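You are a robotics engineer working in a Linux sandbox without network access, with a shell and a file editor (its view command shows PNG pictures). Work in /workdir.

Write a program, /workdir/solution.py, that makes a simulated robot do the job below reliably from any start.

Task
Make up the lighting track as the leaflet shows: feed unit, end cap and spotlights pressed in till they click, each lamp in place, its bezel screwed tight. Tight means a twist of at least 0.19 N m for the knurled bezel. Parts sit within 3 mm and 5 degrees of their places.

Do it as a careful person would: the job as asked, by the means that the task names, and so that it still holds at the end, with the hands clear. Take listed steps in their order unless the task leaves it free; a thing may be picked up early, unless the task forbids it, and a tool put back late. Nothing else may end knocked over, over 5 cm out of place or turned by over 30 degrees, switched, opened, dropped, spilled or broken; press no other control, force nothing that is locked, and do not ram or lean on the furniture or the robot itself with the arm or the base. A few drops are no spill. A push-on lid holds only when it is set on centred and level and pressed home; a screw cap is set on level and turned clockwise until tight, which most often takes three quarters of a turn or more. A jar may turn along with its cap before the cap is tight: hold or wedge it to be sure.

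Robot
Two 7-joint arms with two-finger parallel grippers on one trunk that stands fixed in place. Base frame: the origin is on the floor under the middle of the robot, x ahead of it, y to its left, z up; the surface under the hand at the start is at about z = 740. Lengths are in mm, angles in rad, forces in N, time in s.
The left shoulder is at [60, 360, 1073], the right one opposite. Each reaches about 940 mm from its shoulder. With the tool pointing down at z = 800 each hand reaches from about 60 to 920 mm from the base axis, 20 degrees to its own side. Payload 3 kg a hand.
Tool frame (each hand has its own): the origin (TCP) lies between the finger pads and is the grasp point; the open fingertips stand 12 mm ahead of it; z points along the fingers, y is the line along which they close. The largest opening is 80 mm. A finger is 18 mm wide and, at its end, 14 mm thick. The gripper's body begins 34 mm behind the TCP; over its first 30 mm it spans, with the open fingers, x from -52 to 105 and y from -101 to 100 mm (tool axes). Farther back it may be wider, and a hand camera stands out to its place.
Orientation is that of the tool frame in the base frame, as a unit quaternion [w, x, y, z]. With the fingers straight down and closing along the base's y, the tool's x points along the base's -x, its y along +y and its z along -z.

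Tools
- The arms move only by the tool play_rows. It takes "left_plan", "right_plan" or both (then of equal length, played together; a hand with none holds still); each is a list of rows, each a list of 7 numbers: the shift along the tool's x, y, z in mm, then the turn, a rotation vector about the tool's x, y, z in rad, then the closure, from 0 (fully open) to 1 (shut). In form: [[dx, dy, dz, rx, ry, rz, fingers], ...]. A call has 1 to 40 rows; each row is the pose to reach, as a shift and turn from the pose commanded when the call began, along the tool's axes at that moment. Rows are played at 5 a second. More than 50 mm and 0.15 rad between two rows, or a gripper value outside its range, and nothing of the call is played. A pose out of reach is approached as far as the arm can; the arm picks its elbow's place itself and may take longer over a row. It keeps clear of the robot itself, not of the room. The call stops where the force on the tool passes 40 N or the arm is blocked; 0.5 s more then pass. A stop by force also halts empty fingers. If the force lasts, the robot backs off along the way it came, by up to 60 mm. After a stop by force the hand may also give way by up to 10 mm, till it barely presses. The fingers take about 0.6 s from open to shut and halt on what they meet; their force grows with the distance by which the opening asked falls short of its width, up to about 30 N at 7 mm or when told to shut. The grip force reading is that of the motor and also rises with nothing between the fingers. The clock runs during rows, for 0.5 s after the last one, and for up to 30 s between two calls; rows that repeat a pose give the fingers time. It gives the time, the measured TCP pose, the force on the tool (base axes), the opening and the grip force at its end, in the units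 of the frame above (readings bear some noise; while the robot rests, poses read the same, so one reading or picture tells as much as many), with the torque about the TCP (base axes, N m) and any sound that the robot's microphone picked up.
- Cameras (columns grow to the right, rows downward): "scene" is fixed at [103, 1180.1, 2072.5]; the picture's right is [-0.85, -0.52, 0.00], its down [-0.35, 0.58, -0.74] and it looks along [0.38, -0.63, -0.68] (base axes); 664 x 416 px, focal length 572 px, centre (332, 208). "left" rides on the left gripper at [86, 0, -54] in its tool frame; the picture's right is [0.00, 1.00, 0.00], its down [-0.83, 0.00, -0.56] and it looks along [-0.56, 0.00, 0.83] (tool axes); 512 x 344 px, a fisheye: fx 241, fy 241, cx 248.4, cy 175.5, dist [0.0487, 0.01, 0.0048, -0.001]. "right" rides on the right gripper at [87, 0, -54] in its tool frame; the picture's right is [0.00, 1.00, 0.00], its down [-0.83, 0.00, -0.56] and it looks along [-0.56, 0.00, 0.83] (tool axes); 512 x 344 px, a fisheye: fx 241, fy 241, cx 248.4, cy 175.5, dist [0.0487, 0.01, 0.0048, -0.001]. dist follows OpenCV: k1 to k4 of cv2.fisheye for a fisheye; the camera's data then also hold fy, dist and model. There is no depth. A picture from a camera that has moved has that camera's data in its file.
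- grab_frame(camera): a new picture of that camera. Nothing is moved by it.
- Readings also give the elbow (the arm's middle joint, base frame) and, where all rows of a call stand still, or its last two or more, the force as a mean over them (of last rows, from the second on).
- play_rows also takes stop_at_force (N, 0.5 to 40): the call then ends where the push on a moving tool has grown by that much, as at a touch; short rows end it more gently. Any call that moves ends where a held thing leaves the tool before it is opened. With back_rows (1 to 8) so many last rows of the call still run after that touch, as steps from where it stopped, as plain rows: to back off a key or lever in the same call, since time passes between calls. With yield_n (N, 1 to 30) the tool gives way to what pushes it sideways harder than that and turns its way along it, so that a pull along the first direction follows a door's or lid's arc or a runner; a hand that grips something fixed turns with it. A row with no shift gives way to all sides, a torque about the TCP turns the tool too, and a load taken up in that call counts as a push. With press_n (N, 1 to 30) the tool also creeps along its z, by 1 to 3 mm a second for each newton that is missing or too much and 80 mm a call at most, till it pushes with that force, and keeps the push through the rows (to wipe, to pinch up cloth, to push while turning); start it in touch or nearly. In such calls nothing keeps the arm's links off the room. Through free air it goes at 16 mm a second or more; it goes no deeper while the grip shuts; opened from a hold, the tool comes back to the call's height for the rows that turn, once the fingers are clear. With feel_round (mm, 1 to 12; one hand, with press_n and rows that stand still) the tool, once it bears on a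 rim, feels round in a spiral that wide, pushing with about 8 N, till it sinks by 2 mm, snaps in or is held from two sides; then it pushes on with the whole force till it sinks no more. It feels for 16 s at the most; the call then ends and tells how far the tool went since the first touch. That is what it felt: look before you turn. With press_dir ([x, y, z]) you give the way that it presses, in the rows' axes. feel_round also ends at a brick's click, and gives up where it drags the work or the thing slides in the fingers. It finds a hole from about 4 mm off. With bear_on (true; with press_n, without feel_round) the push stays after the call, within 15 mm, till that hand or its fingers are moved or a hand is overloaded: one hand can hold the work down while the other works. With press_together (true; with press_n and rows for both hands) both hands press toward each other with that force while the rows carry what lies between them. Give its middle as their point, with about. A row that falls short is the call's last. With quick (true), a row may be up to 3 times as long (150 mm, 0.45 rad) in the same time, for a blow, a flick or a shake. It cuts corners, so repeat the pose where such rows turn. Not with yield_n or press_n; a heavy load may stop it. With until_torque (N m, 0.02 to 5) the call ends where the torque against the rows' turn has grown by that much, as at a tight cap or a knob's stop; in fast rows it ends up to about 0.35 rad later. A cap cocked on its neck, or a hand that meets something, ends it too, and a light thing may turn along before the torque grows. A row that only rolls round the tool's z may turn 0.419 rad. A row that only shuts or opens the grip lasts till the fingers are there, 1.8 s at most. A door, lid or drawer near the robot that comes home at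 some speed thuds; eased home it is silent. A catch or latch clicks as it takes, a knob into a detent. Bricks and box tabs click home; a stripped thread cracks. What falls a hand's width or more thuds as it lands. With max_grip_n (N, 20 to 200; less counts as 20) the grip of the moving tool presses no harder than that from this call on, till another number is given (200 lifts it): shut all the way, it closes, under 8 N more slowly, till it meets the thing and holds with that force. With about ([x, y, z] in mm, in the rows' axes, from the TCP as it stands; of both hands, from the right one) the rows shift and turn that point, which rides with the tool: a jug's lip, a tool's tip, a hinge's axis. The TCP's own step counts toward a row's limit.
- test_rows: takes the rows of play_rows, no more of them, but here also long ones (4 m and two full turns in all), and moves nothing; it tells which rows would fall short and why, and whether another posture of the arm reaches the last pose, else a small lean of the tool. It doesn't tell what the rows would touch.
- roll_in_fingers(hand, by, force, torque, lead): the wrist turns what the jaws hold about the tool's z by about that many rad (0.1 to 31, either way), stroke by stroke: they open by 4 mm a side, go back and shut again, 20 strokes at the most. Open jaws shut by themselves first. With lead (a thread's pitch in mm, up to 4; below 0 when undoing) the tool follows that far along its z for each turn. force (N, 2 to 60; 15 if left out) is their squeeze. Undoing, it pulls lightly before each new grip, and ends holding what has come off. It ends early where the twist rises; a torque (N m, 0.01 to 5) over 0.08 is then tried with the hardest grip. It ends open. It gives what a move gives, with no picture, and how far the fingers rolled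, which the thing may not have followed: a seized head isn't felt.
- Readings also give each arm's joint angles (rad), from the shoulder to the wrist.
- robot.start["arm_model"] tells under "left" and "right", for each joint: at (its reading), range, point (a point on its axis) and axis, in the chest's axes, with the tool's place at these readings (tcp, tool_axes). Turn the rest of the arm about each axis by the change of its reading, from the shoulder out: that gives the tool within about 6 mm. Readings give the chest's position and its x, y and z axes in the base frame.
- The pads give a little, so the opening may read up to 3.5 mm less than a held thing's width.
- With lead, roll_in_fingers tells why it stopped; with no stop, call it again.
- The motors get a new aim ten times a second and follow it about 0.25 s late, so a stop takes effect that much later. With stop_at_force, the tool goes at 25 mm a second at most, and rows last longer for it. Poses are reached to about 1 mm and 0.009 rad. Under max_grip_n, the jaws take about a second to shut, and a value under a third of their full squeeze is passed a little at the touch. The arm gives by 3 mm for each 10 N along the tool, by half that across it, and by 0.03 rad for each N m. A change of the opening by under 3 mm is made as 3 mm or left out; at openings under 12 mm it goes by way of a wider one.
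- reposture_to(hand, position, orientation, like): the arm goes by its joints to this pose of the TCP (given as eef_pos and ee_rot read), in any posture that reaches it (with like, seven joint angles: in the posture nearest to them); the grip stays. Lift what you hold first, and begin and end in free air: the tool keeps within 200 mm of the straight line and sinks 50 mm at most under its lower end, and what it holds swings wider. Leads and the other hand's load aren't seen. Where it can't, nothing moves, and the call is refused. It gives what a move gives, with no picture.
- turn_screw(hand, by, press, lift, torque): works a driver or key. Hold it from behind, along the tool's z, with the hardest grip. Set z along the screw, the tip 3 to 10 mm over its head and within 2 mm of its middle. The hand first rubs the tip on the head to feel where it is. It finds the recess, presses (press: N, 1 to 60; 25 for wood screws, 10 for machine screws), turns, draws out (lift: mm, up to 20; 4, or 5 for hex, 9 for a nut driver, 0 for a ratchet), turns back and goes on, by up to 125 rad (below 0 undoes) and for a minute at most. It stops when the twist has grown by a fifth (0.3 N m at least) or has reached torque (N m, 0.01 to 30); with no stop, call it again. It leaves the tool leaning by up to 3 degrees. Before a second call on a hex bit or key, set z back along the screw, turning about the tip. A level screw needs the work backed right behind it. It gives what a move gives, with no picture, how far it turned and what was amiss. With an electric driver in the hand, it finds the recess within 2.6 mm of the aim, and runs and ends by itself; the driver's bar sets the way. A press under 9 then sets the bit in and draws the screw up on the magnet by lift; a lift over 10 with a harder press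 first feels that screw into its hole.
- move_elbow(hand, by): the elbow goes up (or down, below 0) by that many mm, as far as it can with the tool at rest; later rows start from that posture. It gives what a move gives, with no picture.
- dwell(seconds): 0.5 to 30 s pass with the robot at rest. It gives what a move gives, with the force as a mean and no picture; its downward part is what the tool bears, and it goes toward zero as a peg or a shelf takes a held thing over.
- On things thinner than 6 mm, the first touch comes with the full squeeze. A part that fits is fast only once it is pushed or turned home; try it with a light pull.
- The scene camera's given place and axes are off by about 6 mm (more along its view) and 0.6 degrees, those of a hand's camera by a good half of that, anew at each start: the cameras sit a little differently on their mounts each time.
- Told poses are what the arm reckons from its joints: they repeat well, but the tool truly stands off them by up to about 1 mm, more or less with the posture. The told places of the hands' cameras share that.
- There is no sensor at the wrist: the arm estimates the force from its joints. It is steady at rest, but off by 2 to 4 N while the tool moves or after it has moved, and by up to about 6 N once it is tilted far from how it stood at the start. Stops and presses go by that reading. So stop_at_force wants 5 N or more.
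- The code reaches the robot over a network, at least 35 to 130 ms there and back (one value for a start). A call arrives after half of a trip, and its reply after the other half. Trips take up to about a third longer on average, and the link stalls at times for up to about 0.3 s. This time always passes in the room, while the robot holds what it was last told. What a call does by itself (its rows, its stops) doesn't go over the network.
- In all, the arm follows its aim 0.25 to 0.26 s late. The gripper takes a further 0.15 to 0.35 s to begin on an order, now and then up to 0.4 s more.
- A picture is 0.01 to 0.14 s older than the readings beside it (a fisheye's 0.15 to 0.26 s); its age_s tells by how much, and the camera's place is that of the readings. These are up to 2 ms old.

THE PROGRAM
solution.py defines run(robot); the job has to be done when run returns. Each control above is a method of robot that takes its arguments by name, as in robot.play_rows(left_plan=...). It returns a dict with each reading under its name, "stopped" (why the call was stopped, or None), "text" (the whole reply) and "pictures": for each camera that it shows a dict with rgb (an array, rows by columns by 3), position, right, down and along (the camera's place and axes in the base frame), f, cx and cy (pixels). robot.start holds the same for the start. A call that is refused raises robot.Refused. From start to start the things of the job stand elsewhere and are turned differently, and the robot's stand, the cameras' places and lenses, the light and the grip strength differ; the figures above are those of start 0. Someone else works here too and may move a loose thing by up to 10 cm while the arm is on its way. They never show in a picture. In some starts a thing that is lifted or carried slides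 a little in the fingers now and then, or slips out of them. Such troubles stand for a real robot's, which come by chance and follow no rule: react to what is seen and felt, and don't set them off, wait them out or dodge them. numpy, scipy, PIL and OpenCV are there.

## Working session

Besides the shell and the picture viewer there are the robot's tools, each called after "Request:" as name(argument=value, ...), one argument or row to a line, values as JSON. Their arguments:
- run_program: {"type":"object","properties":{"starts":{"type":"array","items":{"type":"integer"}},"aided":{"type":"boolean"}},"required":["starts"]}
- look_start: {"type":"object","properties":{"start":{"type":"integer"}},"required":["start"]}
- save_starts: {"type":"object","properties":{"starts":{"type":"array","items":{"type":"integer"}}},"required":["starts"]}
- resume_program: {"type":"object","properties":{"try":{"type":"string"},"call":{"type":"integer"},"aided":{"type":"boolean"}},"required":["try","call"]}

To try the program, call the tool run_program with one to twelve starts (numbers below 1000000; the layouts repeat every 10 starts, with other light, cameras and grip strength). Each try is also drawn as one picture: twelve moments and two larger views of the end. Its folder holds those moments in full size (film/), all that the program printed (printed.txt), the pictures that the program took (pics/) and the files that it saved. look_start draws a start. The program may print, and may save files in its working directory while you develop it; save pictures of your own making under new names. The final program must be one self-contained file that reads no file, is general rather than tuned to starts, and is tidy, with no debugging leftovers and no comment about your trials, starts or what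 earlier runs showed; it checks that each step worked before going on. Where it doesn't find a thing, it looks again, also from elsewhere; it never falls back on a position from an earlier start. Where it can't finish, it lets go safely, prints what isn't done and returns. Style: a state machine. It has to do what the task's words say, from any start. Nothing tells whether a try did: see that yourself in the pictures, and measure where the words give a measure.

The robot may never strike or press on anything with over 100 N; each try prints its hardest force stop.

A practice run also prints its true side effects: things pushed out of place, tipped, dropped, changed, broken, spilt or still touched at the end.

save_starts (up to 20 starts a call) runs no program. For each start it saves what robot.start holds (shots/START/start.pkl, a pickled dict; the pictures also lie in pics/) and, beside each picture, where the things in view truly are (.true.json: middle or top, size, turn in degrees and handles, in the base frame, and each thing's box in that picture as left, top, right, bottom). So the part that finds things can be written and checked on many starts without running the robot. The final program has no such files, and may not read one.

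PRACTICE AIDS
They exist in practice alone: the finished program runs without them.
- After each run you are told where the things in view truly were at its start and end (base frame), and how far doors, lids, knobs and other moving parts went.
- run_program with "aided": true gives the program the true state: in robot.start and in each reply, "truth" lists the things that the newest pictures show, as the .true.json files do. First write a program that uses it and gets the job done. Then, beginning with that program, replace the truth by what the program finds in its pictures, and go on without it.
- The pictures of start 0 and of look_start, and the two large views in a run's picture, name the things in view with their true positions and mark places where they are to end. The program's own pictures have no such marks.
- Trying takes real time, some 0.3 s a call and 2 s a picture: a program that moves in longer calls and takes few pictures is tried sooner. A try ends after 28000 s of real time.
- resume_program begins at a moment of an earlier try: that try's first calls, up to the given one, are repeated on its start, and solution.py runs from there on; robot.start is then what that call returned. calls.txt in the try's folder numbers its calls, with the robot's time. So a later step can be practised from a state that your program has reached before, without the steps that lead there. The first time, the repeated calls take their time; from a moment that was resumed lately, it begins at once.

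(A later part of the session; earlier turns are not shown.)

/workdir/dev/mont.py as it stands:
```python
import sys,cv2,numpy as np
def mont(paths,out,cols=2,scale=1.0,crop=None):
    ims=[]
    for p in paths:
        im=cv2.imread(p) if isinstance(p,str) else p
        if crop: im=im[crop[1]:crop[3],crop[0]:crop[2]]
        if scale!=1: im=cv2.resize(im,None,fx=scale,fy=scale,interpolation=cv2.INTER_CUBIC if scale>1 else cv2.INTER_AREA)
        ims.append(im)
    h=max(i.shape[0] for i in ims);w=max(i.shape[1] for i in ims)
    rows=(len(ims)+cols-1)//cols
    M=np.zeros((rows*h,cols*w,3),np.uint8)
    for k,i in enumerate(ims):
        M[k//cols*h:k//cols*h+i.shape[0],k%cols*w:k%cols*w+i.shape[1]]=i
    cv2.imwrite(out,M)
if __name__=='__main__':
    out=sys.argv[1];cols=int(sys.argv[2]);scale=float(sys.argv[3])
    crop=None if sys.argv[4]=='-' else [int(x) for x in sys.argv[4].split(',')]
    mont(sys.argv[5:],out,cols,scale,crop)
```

View /workdir/v/a.png

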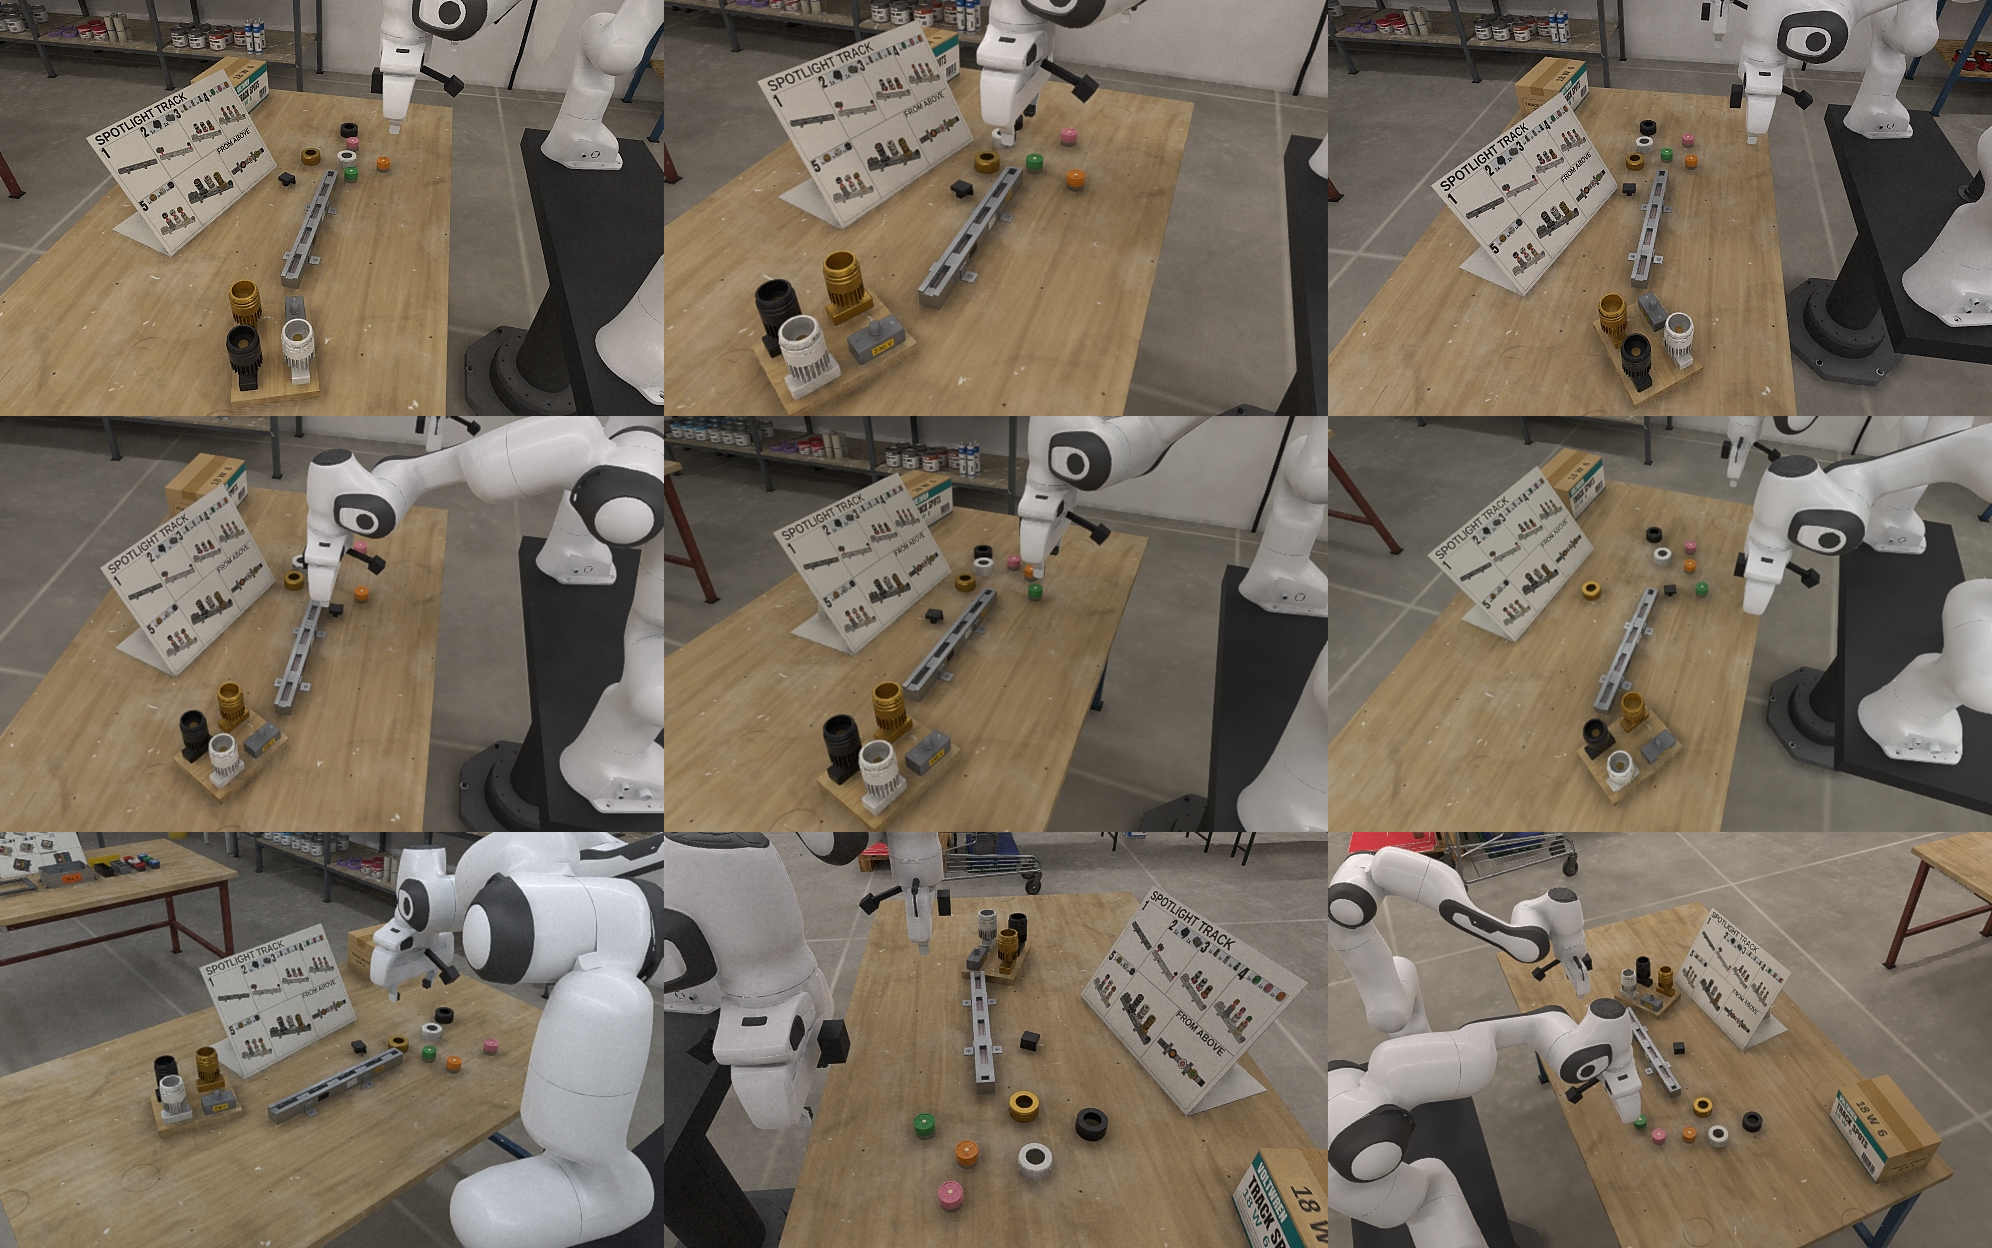

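View /workdir/v/b.png

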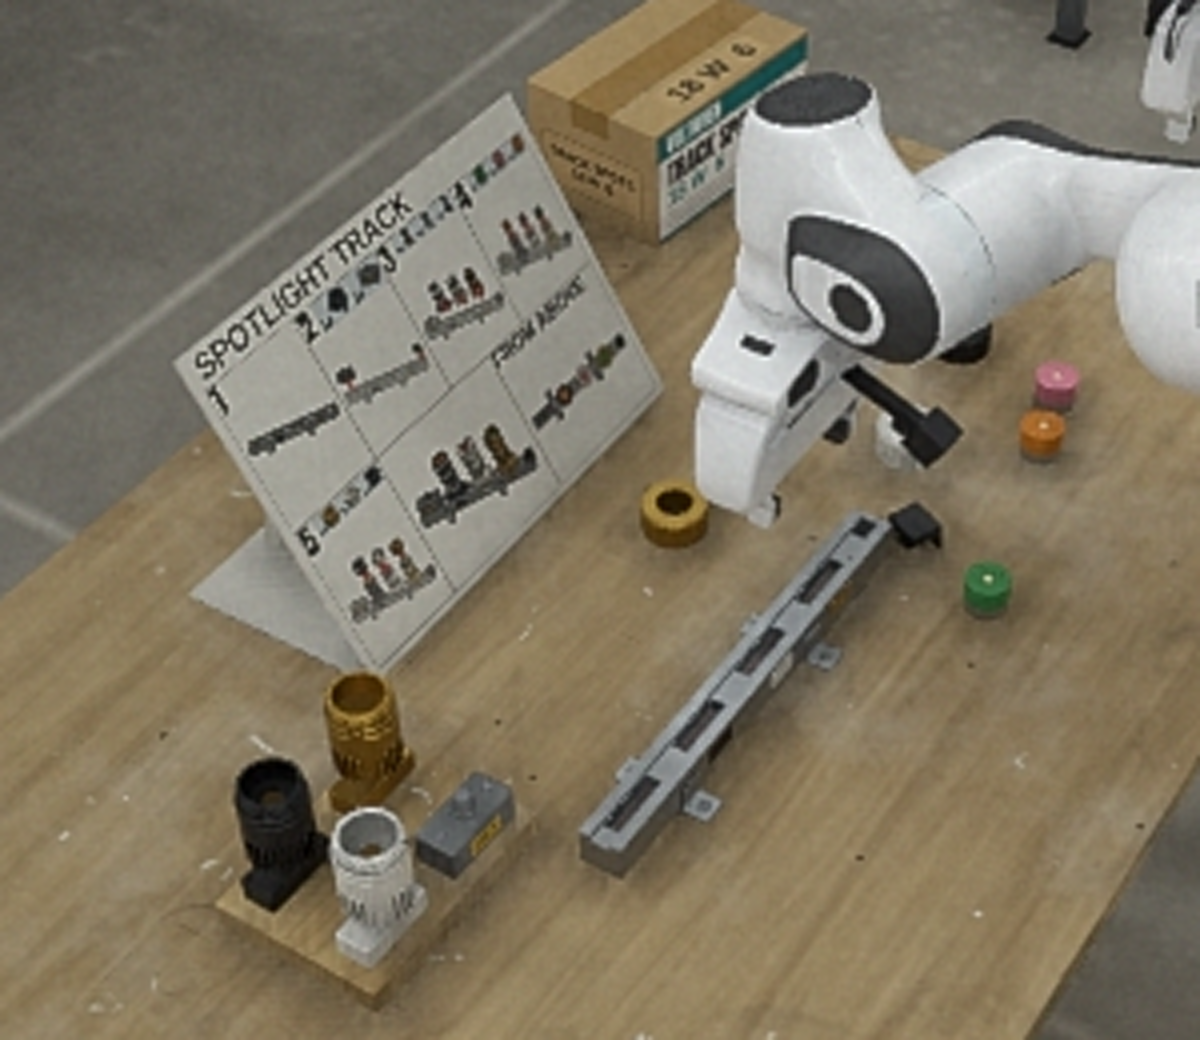

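```bash
cd /workdir; cat > dev/lib0.py <<'E'
import numpy as np, cv2, pickle, time
from scipy.spatial.transform import Rotation as Rot
def q2R(q): return Rot.from_quat([q[1],q[2],q[3],q[0]]).as_matrix()
def R2q(R):
    x,y,z,w=Rot.from_matrix(R).as_quat(); return [float(w),float(x),float(y),float(z)]
def Rz(a): return Rot.from_rotvec([0,0,a]).as_matrix()
def Ry(a): return Rot.from_rotvec([0,a,0]).as_matrix()
DOWN=np.diag([-1.,1,-1])
def tool(yaw=0,pitch=0):
    "yaw about base z; pitch>0 tips fingers forward"
    return Rz(yaw)@Ry(-pitch)@DOWN
class Bot:
    def __init__(s,robot):
        s.r=robot; s.last=robot.start; s.grip={'left':0.,'right':0.}; s.n=0
    def pose(s,h): return np.array(s.last[h+'_eef_pos'],float),q2R(s.last[h+'_ee_rot'])
    def play(s,h,rows,**k):
        s.last=s.r.play_rows(**{h+'_plan':[[float(x) for x in r] for r in rows]},**k); return s.last
    def go(s,h,p=None,R=None,g=None,step=40,astep=0.13,hold=0,**k):
        p0,R0=s.pose(h)
        if p is None: p=p0
        if R is None: R=R0
        if g is not None: s.grip[h]=g
        d=R0.T@(np.array(p,float)-p0); w=Rot.from_matrix(R0.T@R).as_rotvec()
        n=int(max(1,np.ceil(np.linalg.norm(d)/step),np.ceil(np.linalg.norm(w)/astep)))
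        n=min(n,40-hold)
        rows=[list(d*i/n)+list(w*i/n)+[s.grip[h]] for i in range(1,n+1)]
        rows+= [rows[-1]]*hold
        return s.play(h,rows,**k)
    def snap(s,cam,name):
        r=s.r.grab_frame(camera=cam)
        p=r['pictures'][cam]
        d=dict(p); d['truth']=r.get('truth'); d['read']={k:v for k,v in r.items() if k not in('pictures','truth')}
        pickle.dump(d,open(name+'.pkl','wb'))
        cv2.imwrite(name+'.png',p['rgb'][...,::-1])
        return p
    def cam_at(s,h,target,dist,yaw=0,pitch=0):
        R=tool(yaw,pitch); along=R@np.array([-.5618,0,.8273])
        c=np.array(target)-along*dist
        return s.go(h,c-R@np.array([86,0,-54.]),R,hold=2)
    def show(s,h,tag=''):
        l=s.last
        print(tag,'t',l['clock'],'p',l[h+'_eef_pos'],'F',l[h+'_wrist_force'],'M',l[h+'_moment'],'w',l[h+'_gripper_width'],'g',l[h+'_grasp_force'],'stop',l['stopped'],{k:v for k,v in l.items() if 'sound' in k})
E
cat dev/lib0.py > solution.py; cat >> solution.py <<'E'
def run(robot):
    b=Bot(robot)
    print(robot.start.keys()); print(robot.start['truth'])
    t=time.time()
    r=b.go('left',[650,200,1080])
    print(time.time()-t, r.keys(), r['text'], r['pictures'].keys())
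    for i,(tg,d) in enumerate([((1030,170,870),330),((1030,270,900),200),((1030,170,900),200),((1030,70,900),200),((1000,270,830),200),((1000,170,830),200),((1000,70,830),200)]):
        b.cam_at('left',tg,d,0,0.45); b.show('left'); b.snap('left',f'leaf{i}')
E
```

```text
(no output)
```

Request:
run_program(
  starts=[0],
  aided=true,
)

```text
start 0: the program ran to its end; ended at 11 s after 15 calls; force stops 0; side effects: none; picture: runs/003_start0/film.png
truly, at the start (base frame, mm): lamp module middle [658.0, -233.0, 756.0], turned -94.0 degrees; lamp module middle [677.0, -299.0, 756.0], turned -120.0 degrees; lamp module middle [612.0, -40.0, 756.0], turned -120.0 degrees; track feed unit middle [815.0, 389.0, 778.0], turned -90.0 degrees; track end cap middle [697.0, -73.0, 754.0], turned -115.0 degrees; spotlight body middle [901.0, 484.0, 806.0], turned -90.0 degrees; knurled bezel middle [786.0, -325.0, 754.0], turned -93.0 degrees; spotlight body middle [815.0, 485.0, 806.0], turned -90.0 degrees; knurled bezel middle [758.0, -174.0, 754.0], turned -96.0 degrees; spotlight body middle [901.0, 388.0, 806.0], turned -90.0 degrees; knurled bezel middle [877.0, 16.0, 754.0], turned -73.0 degrees; slotted block middle [858.0, 437.0, 751.0], turned -90.0 degrees
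truly, at the end (base frame, mm): lamp module middle [658.0, -233.0, 756.0], turned -94.0 degrees; lamp module middle [677.0, -299.0, 756.0], turned -120.0 degrees; lamp module middle [612.0, -40.0, 756.0], turned -120.0 degrees; track feed unit middle [815.0, 389.0, 778.0], turned -90.0 degrees; track end cap middle [697.0, -73.0, 754.0], turned -115.0 degrees; spotlight body middle [901.0, 484.0, 806.0], turned -90.0 degrees; knurled bezel middle [786.0, -325.0, 754.0], turned -93.0 degrees; spotlight body middle [815.0, 485.0, 806.0], turned -90.0 degrees; knurled bezel middle [758.0, -174.0, 754.0], turned -96.0 degrees; spotlight body middle [901.0, 388.0, 806.0], turned -90.0 degrees; knurled bezel middle [877.0, 16.0, 754.0], turned -73.0 degrees; leaflet middle [1075.0, 84.0, 873.0], turned -90.0 degrees; slotted block middle [858.0, 437.0, 751.0], turned -90.0 degrees
rled bezel', 'centre': [758.0, -174.0, 754.0], 'size': [56.0, 56.0, 29.0], 'yaw': -96.0, 'tilt': 0, 'foot_top_z': [740.0, 769.0]}, {'name': 'spotlight body', 'centre': [901.0, 388.0, 806.0], 'size': [66.0, 52.0, 120.0], 'yaw': -90.0, 'tilt': 0, 'foot_top_z': [746.0, 866.0]}, {'name': 'knurled bezel', 'centre': [877.0, 16.0, 754.0], 'size': [56.0, 56.0, 29.0], 'yaw': -73.0, 'tilt': 0, 'foot_top_z': [740.0, 769.0]}, {'name': 'slotted block', 'centre': [858.0, 437.0, 751.0], 'size': [190.0, 144.0, 22.0], 'yaw': -90.0, 'tilt': 0, 'foot_top_z': [740.0, 762.0]}]
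1.1698012351989746 dict_keys(['stopped', 'text', 'clock', 'left_eef_pos', 'left_ee_rot', 'left_wrist_force', 'left_moment', 'left_gripper_width', 'left_grasp_force', 'left_joint angles', 'left_elbow', 'right_eef_pos', 'right_ee_rot', 'right_wrist_force', 'right_moment', 'right_gripper_width', 'right_grasp_force', 'right_joint angles', 'right_elbow', "left joints allow a turn about the tool's z of", 'chest position', 'chest axes', 'truth', 'pictures']) clock: 1.3
left_eef_pos: [650.1, 199.5, 1079.5]
left_ee_rot: [0.0, 0.001, 1.0, 0.0]
left_wrist_force: [-1.0, 0.8, 0.1]
left_moment: [-0.07, -0.09, -0.02]
left_gripper_width: 80.0
left_grasp_force: 0.0
left_joint angles: [0.188, 0.187, 0.084, 1.806, -0.017, 1.15, 0.276]
left_elbow: [195.0, 326.8, 1367.8]
right_eef_pos: [598.8, -339.5, 1067.7]
right_ee_rot: [0.0, 0.001, 1.0, 0.0]
right_wrist_force: [0.2, 0.3, -0.5]
right_moment: [0.02, 0.02, -0.02]
right_gripper_width: 80.0
right_grasp_force: 0.0
right_joint angles: [0.059, -0.021, -0.021, 2.103, -0.002, 1.058, 0.04]
right_elbow: [135.9, -357.2, 1390.9]
left joints allow a turn about the tool's z of: [4.014, -1.745]
chest position: [-0.0, -0.0, 1072.9]
chest axes: [[1.0, 0.0, 0.0], [0.0, 1.0, 0.0], [0.0, 0.0, 1.0]] dict_keys([])
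 t 3.4 p [844.9, 171.0, 1024.6] F [-0.3, 0.4, -0.1] M [-0.04, 0.17, -0.11] w 80.0 g 0.2 stop None {}
 t 5.1 p [938.4, 253.1, 995.2] F [-0.1, -0.8, -0.6] M [0.03, 0.05, -0.01] w 80.0 g 0.0 stop None {}
 t 6.0 p [938.2, 249.3, 994.7] F [0.0, -0.6, -0.2] M [0.1, 0.02, -0.05] w 80.0 g 0.1 stop None {}
 t 6.8 p [937.8, 242.4, 994.6] F [-0.1, -0.2, 0.1] M [0.0, 0.14, 0.0] w 80.0 g 0.0 stop None {}
 t 8.6 p [927.6, 270.3, 919.3] F [-1.0, 0.4, -0.2] M [-0.03, 0.07, -0.09] w 80.0 g 0.0 stop None {}
 t 10.3 p [926.7, 169.8, 918.4] F [0.9, -0.7, 1.5] M [0.13, 0.39, -0.08] w 80.0 g 0.0 stop None {}
 t 11.2 p [926.6, 169.6, 917.9] F [1.2, -0.6, 1.7] M [0.14, 0.42, -0.07] w 80.0 g 0.1 stop None {}
```

```bash
cd /workdir; ls runs/003_start0 runs/003_start0/*/; cat runs/003_start0/calls.txt; python3 - <<'E'
import cv2,sys
sys.path.insert(0,'dev')
from mont import mont
mont([cv2.imread(f'runs/003_start0/leaf{i}.png')[::-1,::-1] for i in (0,1,4,5)],'v/a.png',2,2)
E
```

```text
runs/003_start0:
calls.txt
film
film.png
leaf0.pkl
leaf0.png
leaf1.pkl
leaf1.png
leaf2.pkl
leaf2.png
leaf3.pkl
leaf3.png
leaf4.pkl
leaf4.png
leaf5.pkl
leaf5.png
leaf6.pkl
leaf6.png
pics
printed.txt
solution.py

runs/003_start0/film/:
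00_0s.png
01_0s.png
02_5s.png
03_5s.png
04_5s.png
05_5s.png
06_10s.png
07_10s.png
08_10s.png
09_10s.png
10_11s.png
11_11s.png

runs/003_start0/pics/:
000_left.json
000_left.png
000_right.json
000_right.png
000_scene.json
000_scene.png
003_left.json
003_left.png
006_left.json
006_left.png
008_left.json
008_left.png
010_left.json
010_left.png
012_left.json
012_left.png
015_left.json
015_left.png
017_left.json
017_left.png
1 1.3 s play_rows
2 3.4 s play_rows
3 3.5 s grab_frame
4 5.1 s play_rows
5 5.2 s grab_frame
6 6.0 s play_rows
7 6.0 s grab_frame
8 6.8 s play_rows
9 6.8 s grab_frame
10 8.6 s play_rows
11 8.6 s grab_frame
12 10.3 s play_rows
13 10.4 s grab_frame
14 11.2 s play_rows
15 11.2 s grab_frame
```

View /workdir/v/a.png

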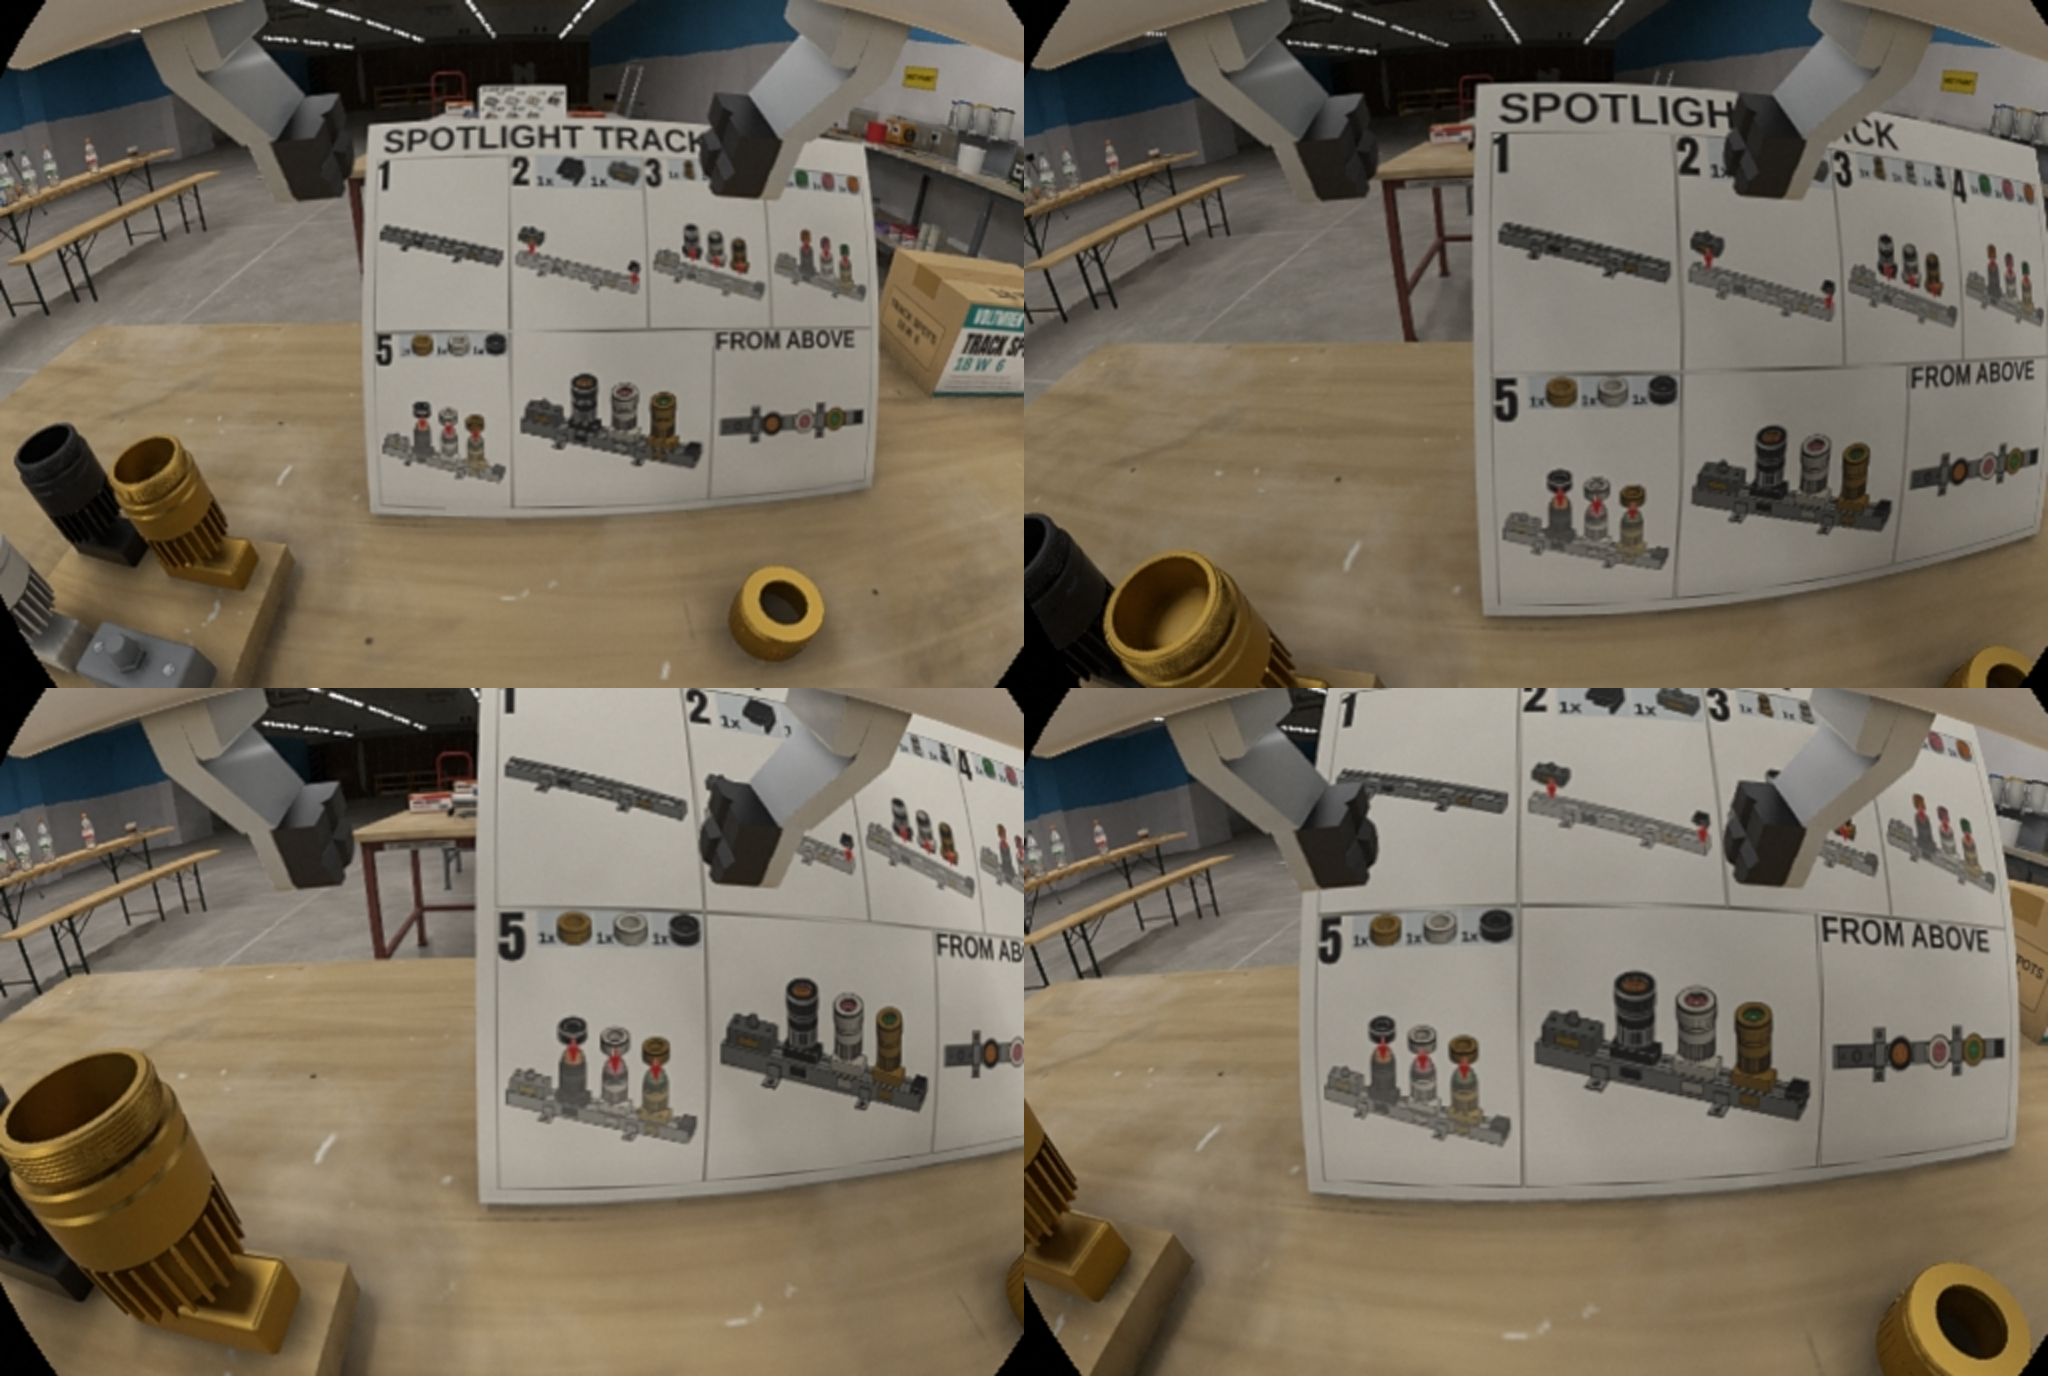

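```bash
cd /workdir; cat dev/lib0.py > solution.py; cat >> solution.py <<'E'
def run(robot):
    b=Bot(robot)
    b.go('right',[500,-450,1100])
    # track from above
    for i,y in enumerate([340,250,160,70,-20]):
        b.cam_at('left',(720,y,770),170,0,-0.5); b.show('left'); b.snap('left',f'top{i}')
    for i,y in enumerate([0,100,200,300]):
        b.cam_at('left',(720,y,770),190,0,0.1); b.show('left'); b.snap('left',f'obl{i}')
    b.go('left',[700,400,1000],tool())
    b.cam_at('left',(815,389,790),230,0,0.); b.show('left'); b.snap('left','feed0')
    b.cam_at('left',(815,389,790),200,0,0.45); b.show('left'); b.snap('left','feed1')
    b.cam_at('left',(815,485,800),210,0,0.5); b.show('left'); b.snap('left','white0')
    b.go('left',[700,450,1000],tool())
    b.cam_at('left',(815,485,866),140,0,-0.2); b.show('left'); b.snap('left','white1')
    b.go('left',[500,450,1100],tool())
    for n,tg in [('cap',(697,-73,754)),('green',(612,-40,756)),('wbez',(758,-174,754))]:
        b.go('right',[tg[0]-50,tg[1],950],tool())
        b.cam_at('right',tg,140,0,0.); b.show('right'); b.snap('right',n+'0')
        b.cam_at('right',tg,170,0,0.6); b.show('right'); b.snap('right',n+'1')
        b.cam_at('right',tg,170,0.9,0.6); b.show('right'); b.snap('right',n+'2')
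E
```

```text
(no output)
```

Request:
run_program(
  starts=[0],
)

```text
start 0: the program ran to its end; ended at 56 s after 51 calls; force stops 0; side effects: none; picture: runs/004_start0/film.png
truly, at the start (base frame, mm): lamp module middle [658.0, -233.0, 756.0], turned -94.0 degrees; lamp module middle [677.0, -299.0, 756.0], turned -120.0 degrees; lamp module middle [612.0, -40.0, 756.0], turned -120.0 degrees; track feed unit middle [815.0, 389.0, 778.0], turned -90.0 degrees; track end cap middle [697.0, -73.0, 754.0], turned -115.0 degrees; spotlight body middle [901.0, 484.0, 806.0], turned -90.0 degrees; knurled bezel middle [786.0, -325.0, 754.0], turned -93.0 degrees; spotlight body middle [815.0, 485.0, 806.0], turned -90.0 degrees; knurled bezel middle [758.0, -174.0, 754.0], turned -96.0 degrees; spotlight body middle [901.0, 388.0, 806.0], turned -90.0 degrees; knurled bezel middle [877.0, 16.0, 754.0], turned -73.0 degrees; slotted block middle [858.0, 437.0, 751.0], turned -90.0 degrees
truly, at the end (base frame, mm): lamp module middle [658.0, -233.0, 756.0], turned -94.0 degrees; lamp module middle [677.0, -299.0, 756.0], turned -120.0 degrees; lamp module middle [612.0, -40.0, 756.0], turned -120.0 degrees; track feed unit middle [815.0, 389.0, 778.0], turned -90.0 degrees; track end cap middle [658.0, -119.0, 754.0], turned -113.0 degrees; spotlight body middle [901.0, 484.0, 806.0], turned -90.0 degrees; knurled bezel middle [786.0, -325.0, 754.0], turned -93.0 degrees; spotlight body middle [815.0, 485.0, 806.0], turned -90.0 degrees; knurled bezel middle [758.0, -174.0, 754.0], turned -96.0 degrees; spotlight body middle [901.0, 388.0, 806.0], turned -90.0 degrees; knurled bezel middle [877.0, 16.0, 754.0], turned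 -73.0 degrees
 t 3.9 p [753.4, 339.4, 851.0] F [-1.4, 1.0, 1.0] M [0.01, -0.34, 0.17] w 80.0 g 0.0 stop None {}
 t 5.1 p [751.4, 260.2, 850.2] F [-1.7, -0.8, -2.1] M [0.08, -0.44, -0.12] w 80.0 g 0.0 stop None {}
 t 5.9 p [750.2, 247.4, 850.7] F [-1.8, -0.5, -0.8] M [0.12, -0.44, -0.05] w 80.0 g 0.0 stop None {}
 t 6.7 p [748.0, 236.1, 850.9] F [-1.5, 0.4, -1.2] M [0.02, -0.32, 0.1] w 80.0 g 0.2 stop None {}
 t 7.6 p [746.2, 225.6, 850.4] F [-0.9, -0.6, -0.1] M [0.17, -0.36, 0.08] w 80.0 g 0.0 stop None {}
 t 10.3 p [689.1, -1.0, 871.7] F [0.4, 0.2, 0.2] M [0.05, 0.14, -0.13] w 80.0 g 0.0 stop None {}
 t 11.9 p [689.1, 100.2, 870.4] F [0.6, 0.3, 0.2] M [0.08, 0.01, 0.04] w 80.0 g 0.0 stop None {}
 t 13.6 p [689.5, 200.3, 870.3] F [-1.0, 0.2, 0.6] M [-0.07, -0.12, -0.01] w 80.0 g 0.0 stop None {}
 t 15.2 p [689.1, 299.9, 871.2] F [-1.8, 1.8, -0.6] M [-0.22, -0.24, -0.06] w 80.0 g 0.0 stop None {}
 t 18.6 p [771.8, 389.0, 926.2] F [-0.2, 1.4, -1.8] M [-0.21, 0.02, -0.16] w 80.0 g 0.1 stop None {}
 t 20.4 p [742.8, 389.6, 878.9] F [-1.8, 1.4, 0.9] M [0.03, 0.06, -0.02] w 80.0 g 0.1 stop None {}
 t 22.0 p [730.0, 485.1, 890.1] F [1.0, -0.8, 1.2] M [0.18, 0.3, 0.01] w 80.0 g 0.0 stop None {}
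 t 25.4 p [816.8, 479.5, 934.4] F [-1.0, 1.0, -1.4] M [0.04, -0.32, 0.16] w 80.0 g 0.0 stop None {}
 t 33.0 p [704.8, -72.9, 815.1] F [1.2, -0.5, -1.1] M [0.18, -0.01, -0.03] w 80.0 g 0.1 stop None {}
 t 35.1 p [640.8, -72.9, 820.4] F [0.3, 1.2, 0.5] M [-0.13, 0.0, -0.33] w 80.0 g 0.2 stop None {}
 t 37.5 p [661.6, -117.7, 820.5] F [-0.1, 0.2, -1.1] M [0.02, -0.03, -0.21] w 80.0 g 0.1 stop None {}
 t 41.7 p [619.4, -40.8, 817.7] F [0.7, 0.2, -1.9] M [0.05, -0.08, 0.04] w 80.0 g 0.0 stop None {}
 t 43.8 p [555.4, -39.7, 822.9] F [0.8, 1.0, -0.6] M [-0.09, 0.01, -0.49] w 80.0 g 0.1 stop None {}
 t 46.2 p [576.1, -84.6, 822.0] F [1.2, 0.4, -1.0] M [0.07, 0.04, -0.08] w 80.0 g 0.1 stop None {}
 t 51.2 p [765.8, -174.0, 815.8] F [0.3, 0.5, -1.5] M [0.07, -0.04, 0.05] w 80.0 g 0.0 stop None {}
 t 53.2 p [701.2, -173.8, 820.8] F [1.4, 0.1, -0.1] M [0.15, 0.19, -0.28] w 80.0 g 0.0 stop None {}
 t 55.6 p [722.6, -218.6, 820.0] F [0.8, 1.4, -0.7] M [-0.04, 0.1, -0.33] w 80.0 g 0.1 stop None {}
```

```bash
cd /workdir; cat > dev/v.py <<'E'
import cv2,sys
sys.path.insert(0,'/workdir/dev')
from mont import mont
# usage: v.py out run cols scale names...
out,run,cols,sc=sys.argv[1:5]
mont([cv2.imread(f'{run}/{n}.png')[::-1,::-1] for n in sys.argv[5:]],out,int(cols),float(sc))
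E
python3 dev/v.py v/a.png runs/004_start0 2 2 top0 top2 obl0 obl1 obl2 obl3;python3 dev/v.py v/b.png runs/004_start0 2 2 feed0 feed1 white0 white1; python3 dev/v.py v/c.png runs/004_start0 3 1.33 cap{0,1,2} green{0,1,2} wbez{0,1,2}
```

```text
(no output)
```

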